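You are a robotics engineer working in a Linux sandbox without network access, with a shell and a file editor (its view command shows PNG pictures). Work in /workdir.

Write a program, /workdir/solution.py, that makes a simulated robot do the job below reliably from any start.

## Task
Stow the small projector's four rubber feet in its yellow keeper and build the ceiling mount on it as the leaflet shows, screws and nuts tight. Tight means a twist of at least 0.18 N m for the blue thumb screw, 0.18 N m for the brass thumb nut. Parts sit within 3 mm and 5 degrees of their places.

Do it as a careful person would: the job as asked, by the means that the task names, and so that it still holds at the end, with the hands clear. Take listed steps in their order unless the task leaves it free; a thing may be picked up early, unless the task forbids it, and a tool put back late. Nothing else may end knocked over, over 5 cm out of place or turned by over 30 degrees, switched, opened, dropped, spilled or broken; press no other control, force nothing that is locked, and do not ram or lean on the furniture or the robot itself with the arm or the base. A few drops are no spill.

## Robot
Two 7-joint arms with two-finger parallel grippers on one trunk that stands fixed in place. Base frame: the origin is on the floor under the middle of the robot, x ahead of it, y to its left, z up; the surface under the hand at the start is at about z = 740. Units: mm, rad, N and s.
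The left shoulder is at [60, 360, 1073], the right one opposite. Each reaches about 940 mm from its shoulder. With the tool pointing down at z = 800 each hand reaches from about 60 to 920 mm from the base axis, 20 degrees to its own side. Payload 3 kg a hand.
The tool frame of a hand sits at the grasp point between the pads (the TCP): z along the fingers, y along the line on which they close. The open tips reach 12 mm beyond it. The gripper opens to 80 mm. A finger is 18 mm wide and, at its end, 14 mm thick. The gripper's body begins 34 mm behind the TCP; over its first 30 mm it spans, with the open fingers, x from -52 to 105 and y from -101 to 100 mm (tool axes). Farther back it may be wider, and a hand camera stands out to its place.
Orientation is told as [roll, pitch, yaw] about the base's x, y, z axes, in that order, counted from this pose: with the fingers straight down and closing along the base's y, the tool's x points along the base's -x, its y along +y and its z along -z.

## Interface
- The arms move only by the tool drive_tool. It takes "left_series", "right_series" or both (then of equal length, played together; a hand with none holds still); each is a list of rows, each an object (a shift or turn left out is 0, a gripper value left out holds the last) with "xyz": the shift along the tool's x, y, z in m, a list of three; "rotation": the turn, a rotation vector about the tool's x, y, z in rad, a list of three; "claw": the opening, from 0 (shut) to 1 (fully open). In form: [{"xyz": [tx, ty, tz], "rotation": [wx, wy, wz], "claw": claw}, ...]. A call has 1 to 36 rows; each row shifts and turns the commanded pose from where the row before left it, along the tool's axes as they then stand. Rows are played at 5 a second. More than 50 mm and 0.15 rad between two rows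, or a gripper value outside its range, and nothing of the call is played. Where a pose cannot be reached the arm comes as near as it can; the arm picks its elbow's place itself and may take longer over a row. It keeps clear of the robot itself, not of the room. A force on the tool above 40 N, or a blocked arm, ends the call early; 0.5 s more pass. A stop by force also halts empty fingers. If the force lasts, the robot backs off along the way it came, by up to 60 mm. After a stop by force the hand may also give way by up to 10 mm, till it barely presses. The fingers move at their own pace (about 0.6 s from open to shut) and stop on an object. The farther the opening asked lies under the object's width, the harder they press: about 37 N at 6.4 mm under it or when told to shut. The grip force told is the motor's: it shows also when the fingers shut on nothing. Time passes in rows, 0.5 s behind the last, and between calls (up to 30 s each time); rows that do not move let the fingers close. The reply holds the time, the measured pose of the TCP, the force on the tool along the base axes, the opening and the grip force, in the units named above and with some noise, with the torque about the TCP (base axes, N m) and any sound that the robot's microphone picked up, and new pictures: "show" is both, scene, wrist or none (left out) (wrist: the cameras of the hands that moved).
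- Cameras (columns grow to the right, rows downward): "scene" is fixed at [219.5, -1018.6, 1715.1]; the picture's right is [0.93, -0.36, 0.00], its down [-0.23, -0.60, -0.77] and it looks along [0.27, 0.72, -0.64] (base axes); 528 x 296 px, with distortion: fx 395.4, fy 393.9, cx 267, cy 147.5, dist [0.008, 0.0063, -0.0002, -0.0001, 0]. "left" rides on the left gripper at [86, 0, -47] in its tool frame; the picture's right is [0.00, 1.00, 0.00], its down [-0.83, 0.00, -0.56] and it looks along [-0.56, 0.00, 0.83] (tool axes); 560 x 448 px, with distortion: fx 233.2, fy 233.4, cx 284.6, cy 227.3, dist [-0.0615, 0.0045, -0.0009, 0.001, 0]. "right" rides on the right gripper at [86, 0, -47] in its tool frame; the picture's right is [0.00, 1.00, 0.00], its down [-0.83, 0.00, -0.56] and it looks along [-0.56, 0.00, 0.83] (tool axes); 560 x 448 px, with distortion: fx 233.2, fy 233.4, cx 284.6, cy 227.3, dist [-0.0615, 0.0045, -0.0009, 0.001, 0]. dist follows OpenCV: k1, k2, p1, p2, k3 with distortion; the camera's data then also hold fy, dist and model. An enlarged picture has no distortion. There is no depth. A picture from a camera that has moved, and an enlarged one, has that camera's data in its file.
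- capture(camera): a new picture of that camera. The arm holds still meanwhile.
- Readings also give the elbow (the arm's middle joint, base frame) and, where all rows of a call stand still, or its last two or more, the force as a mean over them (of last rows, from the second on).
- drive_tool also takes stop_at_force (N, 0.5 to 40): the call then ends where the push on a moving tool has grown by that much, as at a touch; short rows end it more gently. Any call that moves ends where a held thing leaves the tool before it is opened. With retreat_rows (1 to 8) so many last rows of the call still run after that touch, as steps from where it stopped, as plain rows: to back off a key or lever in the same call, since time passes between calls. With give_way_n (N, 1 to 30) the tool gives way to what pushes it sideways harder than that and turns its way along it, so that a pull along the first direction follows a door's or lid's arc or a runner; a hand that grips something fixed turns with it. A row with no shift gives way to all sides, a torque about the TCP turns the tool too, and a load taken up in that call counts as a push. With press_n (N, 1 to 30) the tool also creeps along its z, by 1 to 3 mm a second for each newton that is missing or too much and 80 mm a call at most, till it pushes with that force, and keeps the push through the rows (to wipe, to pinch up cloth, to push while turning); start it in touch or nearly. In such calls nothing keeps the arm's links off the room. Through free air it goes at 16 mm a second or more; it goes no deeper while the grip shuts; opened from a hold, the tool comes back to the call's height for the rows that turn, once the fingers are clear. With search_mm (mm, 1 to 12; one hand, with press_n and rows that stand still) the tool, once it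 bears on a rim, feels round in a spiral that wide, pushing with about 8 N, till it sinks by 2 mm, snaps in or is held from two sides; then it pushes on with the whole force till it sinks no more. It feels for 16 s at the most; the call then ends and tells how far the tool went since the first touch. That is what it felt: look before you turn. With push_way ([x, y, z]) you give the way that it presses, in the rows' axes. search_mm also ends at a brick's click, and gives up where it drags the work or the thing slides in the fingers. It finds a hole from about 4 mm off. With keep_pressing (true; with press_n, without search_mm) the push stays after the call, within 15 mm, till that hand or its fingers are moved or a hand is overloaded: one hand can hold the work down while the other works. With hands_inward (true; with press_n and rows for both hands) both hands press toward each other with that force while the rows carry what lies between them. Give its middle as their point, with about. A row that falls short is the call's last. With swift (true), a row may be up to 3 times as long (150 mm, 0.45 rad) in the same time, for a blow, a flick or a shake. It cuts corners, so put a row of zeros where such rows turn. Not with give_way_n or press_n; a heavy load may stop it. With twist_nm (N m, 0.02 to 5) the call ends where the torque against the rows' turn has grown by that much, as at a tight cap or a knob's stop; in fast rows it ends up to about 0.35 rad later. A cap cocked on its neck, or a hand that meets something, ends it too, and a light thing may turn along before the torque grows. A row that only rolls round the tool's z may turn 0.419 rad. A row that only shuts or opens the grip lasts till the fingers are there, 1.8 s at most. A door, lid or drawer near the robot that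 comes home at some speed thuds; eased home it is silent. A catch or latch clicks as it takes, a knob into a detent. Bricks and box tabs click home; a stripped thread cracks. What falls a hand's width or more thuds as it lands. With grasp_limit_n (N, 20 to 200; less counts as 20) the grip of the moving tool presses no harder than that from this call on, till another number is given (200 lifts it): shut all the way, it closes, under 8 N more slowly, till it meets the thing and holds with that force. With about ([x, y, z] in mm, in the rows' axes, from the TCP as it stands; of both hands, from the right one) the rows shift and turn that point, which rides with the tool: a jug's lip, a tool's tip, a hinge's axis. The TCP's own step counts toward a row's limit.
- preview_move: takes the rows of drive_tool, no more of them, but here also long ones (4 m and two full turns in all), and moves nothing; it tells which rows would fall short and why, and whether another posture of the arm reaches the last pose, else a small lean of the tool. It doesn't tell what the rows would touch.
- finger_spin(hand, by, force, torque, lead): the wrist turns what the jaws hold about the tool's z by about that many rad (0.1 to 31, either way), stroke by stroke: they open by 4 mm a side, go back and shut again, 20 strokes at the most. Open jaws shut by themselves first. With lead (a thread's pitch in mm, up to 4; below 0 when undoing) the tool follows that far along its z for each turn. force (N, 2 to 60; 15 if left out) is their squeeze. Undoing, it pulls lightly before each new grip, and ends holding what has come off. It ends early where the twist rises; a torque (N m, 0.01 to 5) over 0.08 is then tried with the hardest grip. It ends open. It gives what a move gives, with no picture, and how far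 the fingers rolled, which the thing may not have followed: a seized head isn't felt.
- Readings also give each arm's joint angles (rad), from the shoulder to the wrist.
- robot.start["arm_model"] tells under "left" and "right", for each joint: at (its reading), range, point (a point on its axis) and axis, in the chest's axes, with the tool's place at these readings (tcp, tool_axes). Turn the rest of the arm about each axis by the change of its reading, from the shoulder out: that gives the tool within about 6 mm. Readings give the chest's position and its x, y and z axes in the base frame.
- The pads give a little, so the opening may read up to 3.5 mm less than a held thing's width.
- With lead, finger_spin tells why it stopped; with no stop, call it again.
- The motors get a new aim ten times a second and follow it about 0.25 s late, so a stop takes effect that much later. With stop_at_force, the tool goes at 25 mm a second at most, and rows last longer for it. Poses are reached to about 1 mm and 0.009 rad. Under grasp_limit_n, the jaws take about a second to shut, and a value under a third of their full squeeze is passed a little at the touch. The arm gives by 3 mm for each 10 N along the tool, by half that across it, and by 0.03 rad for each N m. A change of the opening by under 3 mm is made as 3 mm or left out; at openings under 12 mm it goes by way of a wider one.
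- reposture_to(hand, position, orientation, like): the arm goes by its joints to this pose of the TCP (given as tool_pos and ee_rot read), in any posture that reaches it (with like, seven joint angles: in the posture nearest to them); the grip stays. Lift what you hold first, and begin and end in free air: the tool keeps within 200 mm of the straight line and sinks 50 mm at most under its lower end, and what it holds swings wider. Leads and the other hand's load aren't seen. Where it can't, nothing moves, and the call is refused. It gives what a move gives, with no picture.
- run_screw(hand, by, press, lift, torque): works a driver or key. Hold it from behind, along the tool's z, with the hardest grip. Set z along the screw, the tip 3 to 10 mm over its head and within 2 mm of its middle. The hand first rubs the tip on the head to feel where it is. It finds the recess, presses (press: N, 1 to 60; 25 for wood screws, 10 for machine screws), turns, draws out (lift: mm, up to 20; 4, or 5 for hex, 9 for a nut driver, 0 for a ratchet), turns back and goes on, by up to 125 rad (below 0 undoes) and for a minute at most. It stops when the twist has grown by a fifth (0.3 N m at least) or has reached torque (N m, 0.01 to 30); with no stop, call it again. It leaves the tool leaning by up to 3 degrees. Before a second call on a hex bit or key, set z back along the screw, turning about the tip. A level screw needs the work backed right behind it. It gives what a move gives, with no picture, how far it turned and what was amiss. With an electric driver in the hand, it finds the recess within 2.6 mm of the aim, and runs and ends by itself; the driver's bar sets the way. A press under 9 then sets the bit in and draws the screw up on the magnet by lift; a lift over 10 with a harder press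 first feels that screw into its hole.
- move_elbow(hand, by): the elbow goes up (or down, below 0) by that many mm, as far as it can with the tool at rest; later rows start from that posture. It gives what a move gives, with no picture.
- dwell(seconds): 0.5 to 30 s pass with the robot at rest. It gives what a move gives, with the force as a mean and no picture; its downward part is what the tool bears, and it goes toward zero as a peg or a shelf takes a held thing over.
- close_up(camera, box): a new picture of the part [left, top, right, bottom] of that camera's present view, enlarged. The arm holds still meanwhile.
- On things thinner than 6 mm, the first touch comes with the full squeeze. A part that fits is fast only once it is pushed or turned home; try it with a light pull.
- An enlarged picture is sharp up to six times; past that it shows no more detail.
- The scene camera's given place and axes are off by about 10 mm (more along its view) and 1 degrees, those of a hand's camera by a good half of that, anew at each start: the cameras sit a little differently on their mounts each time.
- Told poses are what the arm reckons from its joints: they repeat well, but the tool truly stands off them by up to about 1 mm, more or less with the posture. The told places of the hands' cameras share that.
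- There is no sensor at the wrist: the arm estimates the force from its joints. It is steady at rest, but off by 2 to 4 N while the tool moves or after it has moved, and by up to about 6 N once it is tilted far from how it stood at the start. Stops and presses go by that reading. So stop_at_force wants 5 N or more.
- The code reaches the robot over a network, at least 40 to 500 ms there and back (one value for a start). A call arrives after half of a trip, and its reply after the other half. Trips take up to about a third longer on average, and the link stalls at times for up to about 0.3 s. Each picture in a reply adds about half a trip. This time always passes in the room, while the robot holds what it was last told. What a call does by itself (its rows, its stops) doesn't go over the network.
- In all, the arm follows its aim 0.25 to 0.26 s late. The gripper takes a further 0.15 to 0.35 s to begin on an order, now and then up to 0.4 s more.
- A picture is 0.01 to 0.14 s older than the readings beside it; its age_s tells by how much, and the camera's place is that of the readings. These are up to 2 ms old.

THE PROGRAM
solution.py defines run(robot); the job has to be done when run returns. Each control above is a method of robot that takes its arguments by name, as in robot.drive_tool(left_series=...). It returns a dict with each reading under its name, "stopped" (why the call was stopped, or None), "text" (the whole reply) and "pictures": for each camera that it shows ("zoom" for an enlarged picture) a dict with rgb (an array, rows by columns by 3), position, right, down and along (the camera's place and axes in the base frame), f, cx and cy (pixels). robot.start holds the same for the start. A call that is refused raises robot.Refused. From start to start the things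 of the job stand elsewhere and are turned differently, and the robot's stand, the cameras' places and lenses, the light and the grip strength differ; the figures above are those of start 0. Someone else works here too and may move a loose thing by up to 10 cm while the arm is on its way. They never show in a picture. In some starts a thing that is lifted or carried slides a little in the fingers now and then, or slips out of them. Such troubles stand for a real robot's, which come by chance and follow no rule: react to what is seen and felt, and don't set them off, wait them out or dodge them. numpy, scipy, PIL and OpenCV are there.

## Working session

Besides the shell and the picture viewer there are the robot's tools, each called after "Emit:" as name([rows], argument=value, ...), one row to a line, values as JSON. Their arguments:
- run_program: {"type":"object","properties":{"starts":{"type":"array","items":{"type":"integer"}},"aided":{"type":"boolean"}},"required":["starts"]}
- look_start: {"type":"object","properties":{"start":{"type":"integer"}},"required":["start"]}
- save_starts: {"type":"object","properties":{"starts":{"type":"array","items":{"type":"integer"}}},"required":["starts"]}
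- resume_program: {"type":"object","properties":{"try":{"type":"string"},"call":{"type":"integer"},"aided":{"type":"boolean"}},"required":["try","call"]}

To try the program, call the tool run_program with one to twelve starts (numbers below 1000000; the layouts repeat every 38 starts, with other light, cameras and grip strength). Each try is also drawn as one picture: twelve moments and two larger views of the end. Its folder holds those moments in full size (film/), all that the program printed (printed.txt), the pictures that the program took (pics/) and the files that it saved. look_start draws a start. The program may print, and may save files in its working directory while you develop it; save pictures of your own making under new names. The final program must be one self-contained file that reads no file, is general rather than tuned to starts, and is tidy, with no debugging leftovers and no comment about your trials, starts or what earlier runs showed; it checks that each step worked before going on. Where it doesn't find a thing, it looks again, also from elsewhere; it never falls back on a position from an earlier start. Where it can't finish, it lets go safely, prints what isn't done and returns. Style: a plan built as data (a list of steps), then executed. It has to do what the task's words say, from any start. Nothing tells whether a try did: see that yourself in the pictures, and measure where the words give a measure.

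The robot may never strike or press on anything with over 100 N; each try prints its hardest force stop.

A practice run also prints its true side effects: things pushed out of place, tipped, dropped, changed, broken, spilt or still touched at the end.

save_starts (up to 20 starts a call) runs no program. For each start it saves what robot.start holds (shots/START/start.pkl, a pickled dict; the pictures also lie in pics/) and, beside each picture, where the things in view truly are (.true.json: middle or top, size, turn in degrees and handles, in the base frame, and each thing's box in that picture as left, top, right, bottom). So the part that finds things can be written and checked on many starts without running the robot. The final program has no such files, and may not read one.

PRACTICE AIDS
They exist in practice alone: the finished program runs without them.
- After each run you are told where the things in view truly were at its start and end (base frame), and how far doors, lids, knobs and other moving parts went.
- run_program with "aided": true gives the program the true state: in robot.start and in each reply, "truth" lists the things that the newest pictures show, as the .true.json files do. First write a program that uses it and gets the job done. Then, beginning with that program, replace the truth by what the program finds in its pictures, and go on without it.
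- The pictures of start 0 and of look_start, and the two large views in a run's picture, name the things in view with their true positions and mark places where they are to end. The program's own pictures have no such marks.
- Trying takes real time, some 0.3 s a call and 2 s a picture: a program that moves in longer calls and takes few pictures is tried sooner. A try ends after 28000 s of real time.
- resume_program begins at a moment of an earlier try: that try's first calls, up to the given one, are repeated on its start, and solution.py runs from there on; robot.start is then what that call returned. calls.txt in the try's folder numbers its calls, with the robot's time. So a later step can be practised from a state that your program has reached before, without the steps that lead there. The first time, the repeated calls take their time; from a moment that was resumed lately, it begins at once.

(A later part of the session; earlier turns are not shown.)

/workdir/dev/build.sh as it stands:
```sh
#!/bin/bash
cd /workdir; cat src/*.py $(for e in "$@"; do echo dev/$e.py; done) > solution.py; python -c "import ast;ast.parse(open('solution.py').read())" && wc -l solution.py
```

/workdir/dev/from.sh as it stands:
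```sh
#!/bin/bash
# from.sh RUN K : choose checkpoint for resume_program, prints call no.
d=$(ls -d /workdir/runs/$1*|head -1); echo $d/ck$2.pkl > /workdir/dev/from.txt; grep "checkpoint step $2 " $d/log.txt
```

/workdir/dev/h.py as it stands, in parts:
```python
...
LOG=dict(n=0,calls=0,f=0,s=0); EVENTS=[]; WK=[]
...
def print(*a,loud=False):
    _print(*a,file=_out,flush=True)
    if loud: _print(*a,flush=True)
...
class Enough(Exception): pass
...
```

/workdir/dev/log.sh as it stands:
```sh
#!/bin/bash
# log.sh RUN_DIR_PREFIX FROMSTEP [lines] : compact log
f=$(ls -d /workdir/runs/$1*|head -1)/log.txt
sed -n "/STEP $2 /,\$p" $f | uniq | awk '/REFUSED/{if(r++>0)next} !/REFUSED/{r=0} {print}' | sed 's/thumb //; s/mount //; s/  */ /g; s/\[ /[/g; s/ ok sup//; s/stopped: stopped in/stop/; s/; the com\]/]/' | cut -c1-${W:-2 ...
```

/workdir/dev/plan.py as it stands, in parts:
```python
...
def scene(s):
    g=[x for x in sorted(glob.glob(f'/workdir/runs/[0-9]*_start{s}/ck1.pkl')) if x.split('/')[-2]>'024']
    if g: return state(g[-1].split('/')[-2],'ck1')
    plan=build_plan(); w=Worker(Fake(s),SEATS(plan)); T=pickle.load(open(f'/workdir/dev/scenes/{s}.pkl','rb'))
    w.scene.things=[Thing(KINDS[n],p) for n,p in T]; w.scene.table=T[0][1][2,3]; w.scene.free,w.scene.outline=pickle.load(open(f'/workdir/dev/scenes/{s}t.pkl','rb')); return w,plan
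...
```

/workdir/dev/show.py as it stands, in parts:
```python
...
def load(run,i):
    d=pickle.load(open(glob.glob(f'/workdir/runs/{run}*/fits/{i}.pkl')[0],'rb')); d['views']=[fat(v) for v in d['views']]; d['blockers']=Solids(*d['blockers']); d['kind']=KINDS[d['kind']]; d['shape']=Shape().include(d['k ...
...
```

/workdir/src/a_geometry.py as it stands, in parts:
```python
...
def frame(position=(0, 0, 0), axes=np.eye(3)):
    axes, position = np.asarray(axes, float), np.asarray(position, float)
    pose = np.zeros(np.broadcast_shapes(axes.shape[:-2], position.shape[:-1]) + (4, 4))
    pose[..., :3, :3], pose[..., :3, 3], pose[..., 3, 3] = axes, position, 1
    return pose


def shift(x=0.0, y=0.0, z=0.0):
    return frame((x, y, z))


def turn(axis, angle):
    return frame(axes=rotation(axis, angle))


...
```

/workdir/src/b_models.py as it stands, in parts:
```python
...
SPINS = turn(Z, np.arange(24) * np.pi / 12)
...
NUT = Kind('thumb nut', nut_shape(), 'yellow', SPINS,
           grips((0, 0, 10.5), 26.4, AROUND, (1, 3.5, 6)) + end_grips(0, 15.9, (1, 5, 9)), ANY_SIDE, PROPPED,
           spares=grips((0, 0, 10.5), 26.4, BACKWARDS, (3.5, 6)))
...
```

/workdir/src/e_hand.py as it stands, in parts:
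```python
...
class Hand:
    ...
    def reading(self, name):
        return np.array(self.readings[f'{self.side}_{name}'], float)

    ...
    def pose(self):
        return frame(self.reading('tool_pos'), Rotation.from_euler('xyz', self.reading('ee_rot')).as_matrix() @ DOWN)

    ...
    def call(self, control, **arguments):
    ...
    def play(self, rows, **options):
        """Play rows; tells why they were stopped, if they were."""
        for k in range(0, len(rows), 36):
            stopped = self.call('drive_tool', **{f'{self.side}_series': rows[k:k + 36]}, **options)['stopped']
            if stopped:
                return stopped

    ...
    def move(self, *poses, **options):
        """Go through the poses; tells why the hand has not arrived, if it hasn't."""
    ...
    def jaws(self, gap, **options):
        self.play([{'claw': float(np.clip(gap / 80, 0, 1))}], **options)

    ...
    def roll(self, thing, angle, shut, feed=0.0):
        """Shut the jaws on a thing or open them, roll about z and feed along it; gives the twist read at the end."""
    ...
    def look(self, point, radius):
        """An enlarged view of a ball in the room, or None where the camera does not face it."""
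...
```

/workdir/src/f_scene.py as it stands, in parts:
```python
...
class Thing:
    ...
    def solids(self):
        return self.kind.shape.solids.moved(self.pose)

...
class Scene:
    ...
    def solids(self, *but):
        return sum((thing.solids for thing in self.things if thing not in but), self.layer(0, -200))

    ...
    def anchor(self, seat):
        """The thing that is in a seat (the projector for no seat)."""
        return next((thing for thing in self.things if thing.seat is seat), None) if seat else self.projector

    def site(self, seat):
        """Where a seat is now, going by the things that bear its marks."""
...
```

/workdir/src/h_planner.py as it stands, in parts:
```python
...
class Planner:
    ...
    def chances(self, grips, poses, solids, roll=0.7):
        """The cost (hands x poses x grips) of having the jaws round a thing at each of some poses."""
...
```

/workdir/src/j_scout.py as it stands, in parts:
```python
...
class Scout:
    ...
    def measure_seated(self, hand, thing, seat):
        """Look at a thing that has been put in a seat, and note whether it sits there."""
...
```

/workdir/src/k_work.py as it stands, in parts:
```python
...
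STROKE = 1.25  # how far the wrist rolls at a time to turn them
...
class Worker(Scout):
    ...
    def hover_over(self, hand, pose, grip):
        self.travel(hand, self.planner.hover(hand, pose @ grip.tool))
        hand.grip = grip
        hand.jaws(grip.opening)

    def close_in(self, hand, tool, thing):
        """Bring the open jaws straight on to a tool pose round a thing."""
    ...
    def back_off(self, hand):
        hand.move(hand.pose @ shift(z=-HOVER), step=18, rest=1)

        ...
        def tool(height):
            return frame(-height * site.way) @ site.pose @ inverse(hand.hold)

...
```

View /workdir/runs/035_start2/film.png

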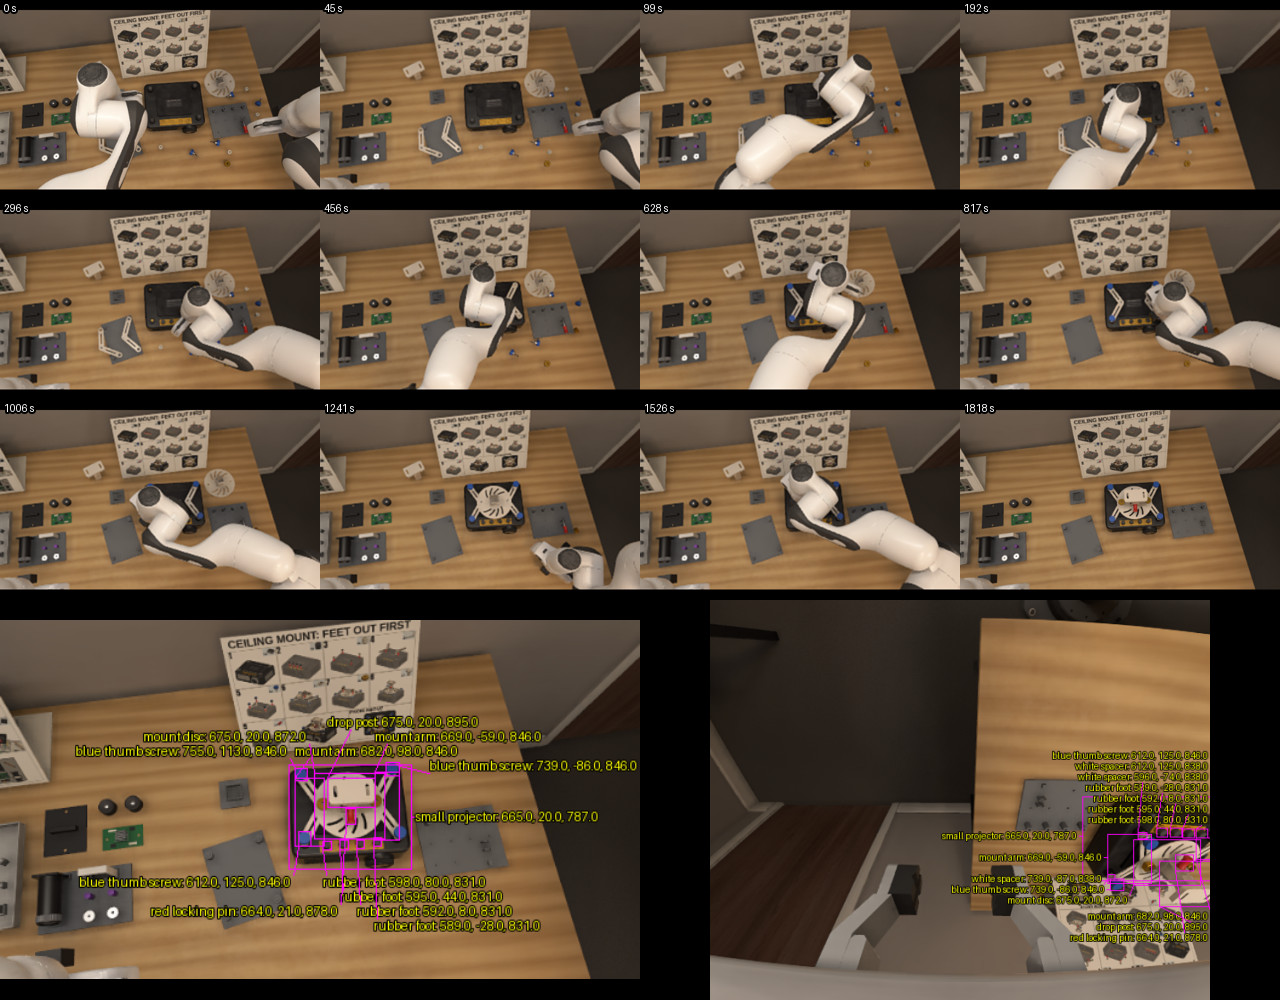

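```bash
cd /workdir && cat > dev/t.py <<'E'
import pickle,re,numpy as np,sys
np.set_printoptions(precision=2,suppress=True,linewidth=170)
for s in (2,3,6):
    L=open(f'runs/035_start{s}/log.txt').read()
    for k in (25,26,27,28,32,33):
        part=L.split(f'STEP {k} ')[1].split('STEP')[0]; r=pickle.load(open(f'runs/035_start{s}/ck{k+1}.pkl','rb'))['readings']
        side=min(('left','right'),key=lambda h:r[h+'_tool_pos'][2]); T=re.findall(r'(\*?)(-?\d+)/(-?\d+)',' '.join(l for l in part.split('\n') if 'strokes' in l))
        a=np.array([[int(x[1]),int(x[2])] for x in T]); n=18 if k<30 else 28
        print(s,k,side,np.array(r[side+'_tool_pos']),'q7 %.1f'%r[side+'_joint angles'][6],'free %.0f idle %.0f'%(a[:n,0].mean(),a[:,1].mean()),[x[0]+x[1] for x in T[n:]])
E
python dev/t.py; W=230 bash dev/log.sh 035_start3 2 14;  W=230 bash dev/log.sh 035_start7 10 75 | grep -v "fit#.* [a-z_]* [a-z]* 0\.[6-9]"
```

```text
2 25 right [742.3 -83.9 930.6] q7 -1.4 free 1 idle 1 ['-19', '4', '24', '*40', '*30']
2 26 right [598.4 -74.2 933.1] q7 -1.3 free 0 idle -3 ['9', '*7', '22', '*23', '*24']
2 27 right [614.  124.1 932. ] q7 -1.4 free 4 idle -1 ['17', '*0', '31', '*28', '*31']
2 28 left [757.3 112.5 931.5] q7 -0.1 free 5 idle 6 ['5', '5', '26', '*29', '*32']
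2 32 right [671.7 -37.2 934.8] q7 -1.6 free -2 idle -3 ['-5', '7', '30', '*9', '*18', '*12']
2 33 right [679.9  75.9 939.9] q7 -1.5 free -1 idle -2 ['12', '*-1', '-7', '-7', '0', '2', '-7', '-11', '16', '*9', '2', '-1', '29', '*13', '*18', '*9', '8', '17', '*13', '-3', '17', '*12', '*17', '*13']
3 25 left [678.  -14.8 933. ] q7 -0.1 free 11 idle 6 ['19', '9', '50', '*39', '*50']
3 26 left [534.9  -4.6 931.9] q7 -0.2 free 9 idle 8 ['2', '30', '*37', '*48']
3 27 left [549.2 194.6 930.7] q7 -0.1 free 8 idle 9 ['22', '*12', '78', '*65', '*75']
3 28 left [690.7 185.2 931. ] q7 -0.1 free 10 idle 10 ['*3', '11', '64', '*48', '*45']
3 32 left [603.4  38.2 935.8] q7 -0.4 free 8 idle 8 ['4', '15', '15', '22', '*25', '*34']
3 33 left [615.  148.1 936.1] q7 -0.6 free 8 idle 6 ['21', '*5', '19', '*32', '*29']
6 25 left [702.7 -78.7 936.2] q7 -0.1 free -5 idle -7 ['-2', '11', '*38', '*48', '*40', '*45']
6 26 left [559.1 -87.7 931.8] q7 -0.1 free 3 idle 2 ['15', '*6', '30', '*40', '*40']
6 27 left [548.4 112.7 935.7] q7 -0.2 free 7 idle 4 ['0', '6', '26', '*43', '*41', '51', '*38', '*49']
6 28 left [692.4 117.6 931.6] q7 -0.3 free 5 idle 6 ['-3', '30', '*43', '*36']
6 32 left [627.  -39.2 934.3] q7 -0.3 free 6 idle 5 ['10', '16', '30', '*24', '*30']
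6 33 left [622.3  71.  934.8] q7 -0.4 free 4 idle 6 ['10', '26', '*25', '*22', '*30']
STEP 2 place rubber foot 1 in the keeper
 sits False out 7.00 aside 218.07 angle 0.0
 transfer rubber foot left [693. 184. 837.] -> [535. 150. 822.] final lean [0, 0] w 16.4 cpu 40
 fit#1 sight rubber foot 0.92 n 66 d [-0.51 0.61 0.42] rot 0.7
 gap 14.5
 fit#2 measure_hold rubber foot 0.78 n 48 d [0.46 -0.95 -0.25] rot 0.7
 fit#3 measure_projector projector 0.78 n 570 d [-0.79 -0.34 0.47] rot 0.0
 fit#4 measure_hold rubber foot 0.84 n 48 d [0.32 -0.35 -0.33] rot 0.6
 lowered NO TOUCH [0.72 -0.51 -0.34] [-0.9 0.6 3. ]
 fit#5 measure_projector projector 0.68 n 392 d [-0.22 0.15 -0.3 ] rot 0.0
 fit#6 measure_projector projector 0.80 n 559 d [0.42 0.61 0.37] rot 0.0
 fit#7 measure_seated rubber foot 0.93 n 64 d [-0.34 0.07 0.53] rot 0.7
 sits True out 3.53 aside 0.35 angle 0.7
== checkpoint step 3 call 145 t 180.2 cpu 41
STEP 10 gather 
 PULL left [719.66 -21.58 739.66] -> [691.94 4.79 739.66] 4 deg cpu 63
 gap 25.4
 projector moved by 4.8
 PULL left [693.78 5.84 739.4 ] -> [680.07 20.4 739.4 ] 0 deg cpu 70
 gap 25.4
 projector moved by 2.5
 transfer spacer right [882. -124. 750.] -> [405. -225. 739.] STOP lean [28, 28] w 16.7 SPARE cpu 76
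 SETBACK sb1 call 317: the spacer was not between the jaws as planned @ gather>pick>grasp
 find#12 spacer x1 4v 1s 0.77(936,-202,749 0°)
 PULL right [680.11 19.84 739.35] -> [670.81 2.13 739.35] 0 deg cpu 81
 gap 25.4
 projector moved by 2.3
 transfer spacer right [878. -72. 750.] -> [405. -225. 739.] STOP lean [25, 25] w 16.7 SPARE cpu 85
 gap 14.6
 lowered touch [0.02 -0.13 0.97] [-1.2 0.8 2.1]
== checkpoint step 11 call 378 t 534.6 cpu 87
STEP 11 place spacer 1 in its socket
 sits False out -81.19 aside 201.90 angle 0.8
 transfer spacer right [700. -282. 757.] -> [755. -88. 828.] final lean [0, 0] w 16.7 cpu 88
 gap 15.5
 lowered NO TOUCH [0.48 0.19 -0.23] [-0.4 3.3 3.9]
 fit#55 measure_projector projector 0.56/0.71 n 249 d [0.55 0.86 -0.3 ] rot 0.3
 sits True out 0.02 aside 0.89 angle 0.1
== checkpoint step 12 call 401 t 561.2 cpu 88
STEP 12 place spacer 2 in its socket
 sits False out -88.54 aside 238.66 angle 0.7
 transfer spacer left [405. -225. 750.] -> [613. -107. 829.] final lean [0, 0] w 16.7 cpu 89
 gap 14.9
 lowered NO TOUCH [0.19 -0.01 0.07] [-0.7 -0.5 4. ]
 sits True out 0.24 aside 0.40 angle 0.2
== checkpoint step 13 call 426 t 594.3 cpu 89
STEP 13 place spacer 3 in its socket
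 sits False out -88.30 aside 182.90 angle 0.1
 transfer spacer right [537. -86. 750.] -> [405. -225. 739.] STOP lean [41, 41] w 16.7 SPARE cpu 96
 gap 15.5
 SETBACK sb2 call 436: the right arm finds no clear path @ place>travel>follow_path
 transfer spacer right [536. -86. 780.] -> [670. 1. 827.] STOP lean [41, 40] w 16.7 SPARE cpu 99
 SETBACK sb3 call 437: the right arm finds no clear path @ place>travel>follow_path
 transfer spacer right [536. -86. 780.] -> [405. 30. 739.] STOP lean [41, 40] w 16.7 SPARE cpu 101
 SETBACK sb4 call 438: the right arm finds no clear path @ place>travel>follow_path
 transfer spacer right [536. -86. 780.] -> [315. -120. 739.] STOP lean [41, 40] w 16.7 SPARE cpu 103
 SETBACK sb5 call 439: the right arm finds no clear path @ place>travel>follow_path
 transfer spacer right [536. -86. 780.] -> [315. -210. 739.] STOP lean [41, 40] w 16.7 SPARE cpu 106
 SETBACK sb6 call 440: the right arm finds no clear path @ place>travel>follow_path
```

```bash
cd /workdir && W=330 bash dev/log.sh 035_start3 3 14; grep -h "pressed" runs/035_start*/log.txt | head -16; bash dev/from.sh 035_start2 33; cat > dev/x5.py <<'E'
def HOOK(w,k,plan):
    if LOG.get('x'): return
    LOG['x']=1; thing=w.scene.anchor(plan[32].seat); G=[g for g in NUT.grips if g.square]; poses=frame(w.scene.site(thing.seat).pose[:3,3])@SPINS
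    def P(*a): print('X',*a,loud=True)
    for hi in (1,0):
        h=w.hands[hi]; c=w.planner.chances(G,poses,w.scene.solids(thing)); c=np.max([np.roll(c,k,1) for k in range(-3,4)],0)[hi]; v,g=np.unravel_index(c.argmin(),c.shape)
        P(h.side,'cost',c.min(0),'g',g); grip=G[0]._replace(tool=G[0].tool@turn(Z,-STROKE/2)); w.hover_over(h,poses[v],grip); w.measure_seated(h,thing,thing.seat)
        T0=frame(thing.pose[:3,3],poses[v][:3,:3])@grip.tool; w.close_in(h,T0,thing)
        def yaw():
            h.look(thing.middle,14); t=[t for t in h.readings['truth'] if 'nut' in t['name']]; t=min(t,key=lambda t:np.linalg.norm(np.array(t['centre'])-thing.middle)); return t['yaw']
        def stroke(a,n=3,T=T0,about=0,**o):
            h.move(T,step=3); h.jaws(0); gf=h.reading('grip_force'); ab=dict(about=[about,0,0]) if about else {}
            h.play([{'rotation':[0,0,a/n]}]*n,**ab,**o); h.aim=h.pose; tq=-h.reading('ft_torque')@h.pose[:3,2]; h.jaws(grip.opening); h.move(T); return gf,tq
        def test(name,**k):
            stroke(-1.25,T=T0@turn(Z,1.25)); y=[yaw()]; r=[]
            for i in range(3): r.append(stroke(1.25,**k)); y.append(yaw())
            P(name,y,'grip %.1f'%r[-1][0],'tq',np.array(r)[:,1])
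        P('start',yaw()); test('base')
        if hi==0: w.back_off(h); break
        test('slow',n=25); test('swift',n=1 if 0 else 3,swift=True); test('back3.5',T=T0@shift(z=-2.5)); test('back6',T=T0@shift(z=-5)); test('back9',T=T0@shift(z=-8)); test('deep',T=T0@shift(z=1.5))
        test('xoff',T=T0@shift(x=5),about=-5,n=10)
        h.jaws(grip.opening,grasp_limit_n=20); test('20N'); h.jaws(grip.opening,grasp_limit_n=100); test('100N'); h.jaws(grip.opening,grasp_limit_n=200); test('base')
        for tq in (.1,.18,.3):
            stroke(-1.25,T=T0@turn(Z,1.25)); h.move(T0); y=yaw(); r=h.call('finger_spin',hand=h.side,by=1.3,force=60,torque=tq); h.aim=h.pose; P('spin',tq,y,yaw(),r['stopped'],r['fingers rolled']); h.move(T0); h.jaws(grip.opening); stroke(1.25)
        A=[]
        for i in range(4):
            stroke(1.25); stroke(-1.0,T=T0@turn(Z,1.25)); h.move(T0@turn(Z,-.1)); y=yaw(); h.jaws(0); a=[]
            for j in range(10): h.play([{'rotation':[0,0,.15]}]); a.append(-h.reading('ft_torque')@h.pose[:3,2])
            h.aim=h.pose; h.jaws(grip.opening); A.append(a); P('ramp',y,yaw(),np.array(a))
        P('mean',np.mean(A,0)); h.move(T0); w.back_off(h)
    raise Enough()
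E
bash dev/build.sh h x5
```

```text
STEP 3 press rubber foot 1 in the keeper
 [148 drive_tool STOP: stopped in row 8 (left hand): the force on the tool passed its limit at 61 N (the readings are from after the stop); the commanded pose is now the measured one] [1.1 1.6 0.9]
 pressed z 851.40 [1.1 1.6 0.9]
 fit#8 measure_projector projector 0.76 n 632 d [-0.13 0.15 -0.03] rot 0.0
 fit#9 measure_seated rubber foot 0.91 n 57 d [-0.05 0.48 -1.33] rot 0.9
 sits True out 1.67 aside 0.48 angle 0.9
 pressed z 850.90 [-11.6 4.2 28.9]
 fit#10 measure_projector projector 0.76 n 612 d [-0.07 -0.2 0.05] rot 0.0
 fit#11 measure_seated rubber foot 0.92 n 56 d [0.16 0.23 0.85] rot 0.5
 sits True out 0.85 aside 0.28 angle 0.5
== checkpoint step 4 call 163 t 201.1 cpu 41
STEP 4 place rubber foot 2 in the keeper
 sits False out 7.00 aside 194.33 angle 0.0
 transfer rubber foot left [548. 195. 837.] -> [532. 114. 822.] final lean [0, 0] w 16.4 cpu 42
   pressed z 850.80 [-10.1   6.5  30.5]
   pressed z 850.70 [-8.6  4.2 29. ]
   pressed z 850.40 [-10.5  -9.1  30.3]
   pressed z 850.40 [-11.1  -5.   31.8]
   pressed z 851.40 [1.1 1.6 0.9]
   pressed z 850.90 [-11.6   4.2  28.9]
   pressed z 850.70 [-9.7  6.6 28.5]
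   pressed z 850.70 [-10.4   5.9  29.2]
   pressed z 850.70 [-7.8  7.  27.9]
   pressed z 851.00 [-9.9  4.2 30.4]
   pressed z 855.20 [-2.2  1.8 30.6]
   pressed z 854.00 [-8.2  6.  29.9]
   pressed z 853.80 [-9.5  6.9 29.8]
   pressed z 850.90 [-11.6   7.9  29.8]
   pressed z 851.10 [-7.2 -6.6 28.3]
   pressed z 851.20 [-4.6 -5.5 29.1]
== checkpoint step 33 call 1091 t 1450.7 cpu 79
2688 solution.py
```

```bash
cd /workdir && W=150 bash dev/log.sh 035_start7 2 110 | grep -v "measure_projector\|measure_hold\|checkpoint" | head -60
```

```text
STEP 2 place rubber foot 1 in the keeper
 sits False out 7.00 aside 218.07 angle 0.0
 transfer rubber foot left [644. 75. 837.] -> [635. 29. 822.] final lean [0, 0] w 16.4 cpu 51
 fit#1 sight rubber foot 0.92 n 68 d [0.26 0.53 0.33] rot 0.3
 gap 14.3
 lowered NO TOUCH [0.06 -0.33 -0.56] [-2.3 0.6 2.7]
 fit#7 measure_seated rubber foot 0.93 n 63 d [-0.47 0.06 0.26] rot 0.7
 sits True out 3.26 aside 0.47 angle 0.7
STEP 3 press rubber foot 1 in the keeper
 pressed z 850.60 [-11.2 5.5 30.1]
 fit#9 measure_seated rubber foot 0.94 n 54 d [-0.12 -0.04 0.48] rot 0.5
 sits True out 0.48 aside 0.13 angle 0.5
STEP 4 place rubber foot 2 in the keeper
 sits False out 7.00 aside 194.33 angle 0.0
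 transfer rubber foot right [652. -124. 837.] -> [636. -7. 822.] final lean [0, 0] w 16.4 cpu 53
 fit#10 sight rubber foot 0.86 n 69 d [0.59 -0.64 0.33] rot 0.2
 gap 14.6
 lowered NO TOUCH [0.59 -0.22 -0.25] [-0.2 -0.1 3.5]
 fit#16 measure_seated rubber foot 0.94 n 63 d [-0.1 -0.58 0.54] rot 0.6
 sits True out 3.54 aside 0.59 angle 0.6
STEP 5 press rubber foot 2 in the keeper
 pressed z 850.50 [-8.6 -5.1 30.3]
 fit#18 measure_seated rubber foot 0.92 n 55 d [0.04 -0.38 0.46] rot 0.3
 sits True out 0.46 aside 0.38 angle 0.3
STEP 6 place rubber foot 3 in the keeper
 sits False out 7.00 aside 174.82 angle 0.0
 transfer rubber foot right [796. -119. 837.] -> [639. -43. 822.] final lean [0, 0] w 16.4 cpu 54
 fit#19 sight rubber foot 0.89 n 69 d [-0.27 -0.27 0.35] rot 0.3
 gap 14.6
 lowered NO TOUCH [-0.42 0.28 -0.21] [-1.5 -1.1 3.9]
 fit#25 measure_seated rubber foot 0.94 n 63 d [-0.44 -0.25 0.22] rot 0.6
 sits True out 3.22 aside 0.50 angle 0.6
STEP 7 press rubber foot 3 in the keeper
 pressed z 850.60 [-12.1 -4.4 30.3]
 fit#27 measure_seated rubber foot 0.94 n 55 d [-0.27 -0.08 0.51] rot 0.4
 sits True out 0.51 aside 0.28 angle 0.4
STEP 8 place rubber foot 4 in the keeper
 sits False out 7.00 aside 218.07 angle 0.0
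 transfer rubber foot left [788. 82. 837.] -> [640. -79. 822.] final lean [0, 0] w 16.4 cpu 55
 fit#28 sight rubber foot 0.90 n 70 d [-0.4 -0.06 0.28] rot 0.4
 gap 14.6
 lowered NO TOUCH [0.14 -0.37 -1.49] [-1. 0. 2.7]
 fit#34 measure_seated rubber foot 0.93 n 63 d [-0.34 0.14 -0.01] rot 0.7
 sits True out 2.99 aside 0.37 angle 0.7
STEP 9 press rubber foot 4 in the keeper
 pressed z 850.80 [-11. 5.9 30.1]
 fit#36 measure_seated rubber foot 0.92 n 56 d [-0.14 0.04 0.68] rot 0.5
 sits True out 0.68 aside 0.15 angle 0.5
STEP 10 gather 
 PULL left [719.66 -21.58 739.66] -> [691.94 4.79 739.66] 4 deg cpu 63
 gap 25.4
 fit#38 locate_projector projector 0.66 n 1478 d [1.51 0.72 -0.36] rot 1.4
 projector moved by 4.8
 PULL left [693.78 5.84 739.4 ] -> [680.07 20.4 739.4 ] 0 deg cpu 70
 gap 25.4
 fit#40 locate_projector projector 0.65/0.66 n 1475 d [-0.21 -0.62 -0.32] rot 0.7
 projector moved by 2.5
 transfer spacer right [882. -124. 750.] -> [405. -225. 739.] STOP lean [28, 28] w 16.7 SPARE cpu 76
 fit#41 sight spacer 0.91 n 154 d [-0.53 -0.53 0.11] rot 1.1
 SETBACK sb1 call 317: the spacer was not between the jaws as planned @ gather>pick>grasp
```

Emit:
resume_program(try="035_start2", call=1091, aided=true)

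```text
start 2: the program ran to its end; ended at 1460 s after 9 calls; force stops 0; side effects: none; picture: runs/036_start2/film.png
truly, at the start (base frame, mm): small projector middle [668.0, 21.0, 787.0], turned -94.0 degrees; rubber foot middle [614.0, 125.0, 838.0], turned -94.0 degrees; rubber foot middle [758.0, 114.0, 838.0], turned -94.0 degrees; rubber foot middle [600.0, -75.0, 838.0], turned -94.0 degrees; rubber foot middle [744.0, -85.0, 838.0], turned -94.0 degrees; white spacer middle [441.0, -194.0, 749.0], turned -45.0 degrees; white spacer middle [591.0, -364.0, 749.0], turned 92.0 degrees; white spacer middle [506.0, 104.0, 749.0], turned -54.0 degrees; white spacer middle [724.0, -348.0, 749.0], turned 104.0 degrees; mount arm middle [550.0, 343.0, 754.0], turned -59.0 degrees; mount arm middle [577.0, 237.0, 764.0], turned -79.0 degrees; mount disc middle [777.0, -229.0, 764.0], turned -89.0 degrees; drop post middle [896.0, 359.0, 784.0], turned -69.0 degrees; red locking pin middle [551.0, -287.0, 764.0], turned -90.0 degrees; blue thumb screw middle [493.0, -139.0, 753.0], turned 71.0 degrees; blue thumb screw middle [456.0, -40.0, 753.0], turned -130.0 degrees
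truly, at the end (base frame, mm): small projector middle [666.0, 20.0, 787.0], turned -95.0 degrees; rubber foot middle [600.0, 80.0, 831.0], turned -65.0 degrees; rubber foot middle [596.0, 44.0, 831.0], turned -80.0 degrees; rubber foot middle [593.0, 8.0, 831.0], turned -140.0 degrees; rubber foot middle [590.0, -28.0, 831.0], turned -125.0 degrees; white spacer middle [757.0, 113.0, 838.0], turned 28.0 degrees; white spacer middle [597.0, -74.0, 838.0], turned 139.0 degrees; white spacer middle [614.0, 125.0, 838.0], turned -79.0 degrees; mount arm middle [683.0, 97.0, 846.0], turned 85.0 degrees; mount arm middle [670.0, -59.0, 846.0], turned -95.0 degrees; mount disc middle [676.0, 20.0, 872.0], turned -95.0 degrees; drop post middle [896.0, 359.0, 784.0], turned -69.0 degrees; blue thumb screw middle [613.0, 125.0, 846.0], turned 15.0 degrees; blue thumb screw middle [757.0, 113.0, 846.0], turned 13.0 degrees; blue thumb screw middle [740.0, -87.0, 846.0], turned -102.0 degrees; blue thumb screw middle [596.0, -74.0, 846.0], turned 80.0 degrees
X right cost [0.82 0.71 0.87] g 1
CRASH at 33 ValueError('min() iterable argument is empty') t 1459 cpu 5 |  (0 events)
```

```bash
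cd /workdir; wc -l src/*; ls runs | tail -20
```

```text
   326 src/a_geometry.py
   271 src/b_models.py
   251 src/c_vision.py
    98 src/d_arm.py
   172 src/e_hand.py
   125 src/f_scene.py
   224 src/g_search.py
   399 src/h_planner.py
    47 src/i_plan.py
   264 src/j_scout.py
   348 src/k_work.py
    11 src/l_run.py
  2536 total
025_start11
025_start21
025_start4
026_start4
027_start4
028_start4
029_start4
030_start4
031_start1
031_start24
031_start31
031_start9
032_start24
033_start24
034_start1
035_start2
035_start3
035_start6
035_start7
036_start2
```

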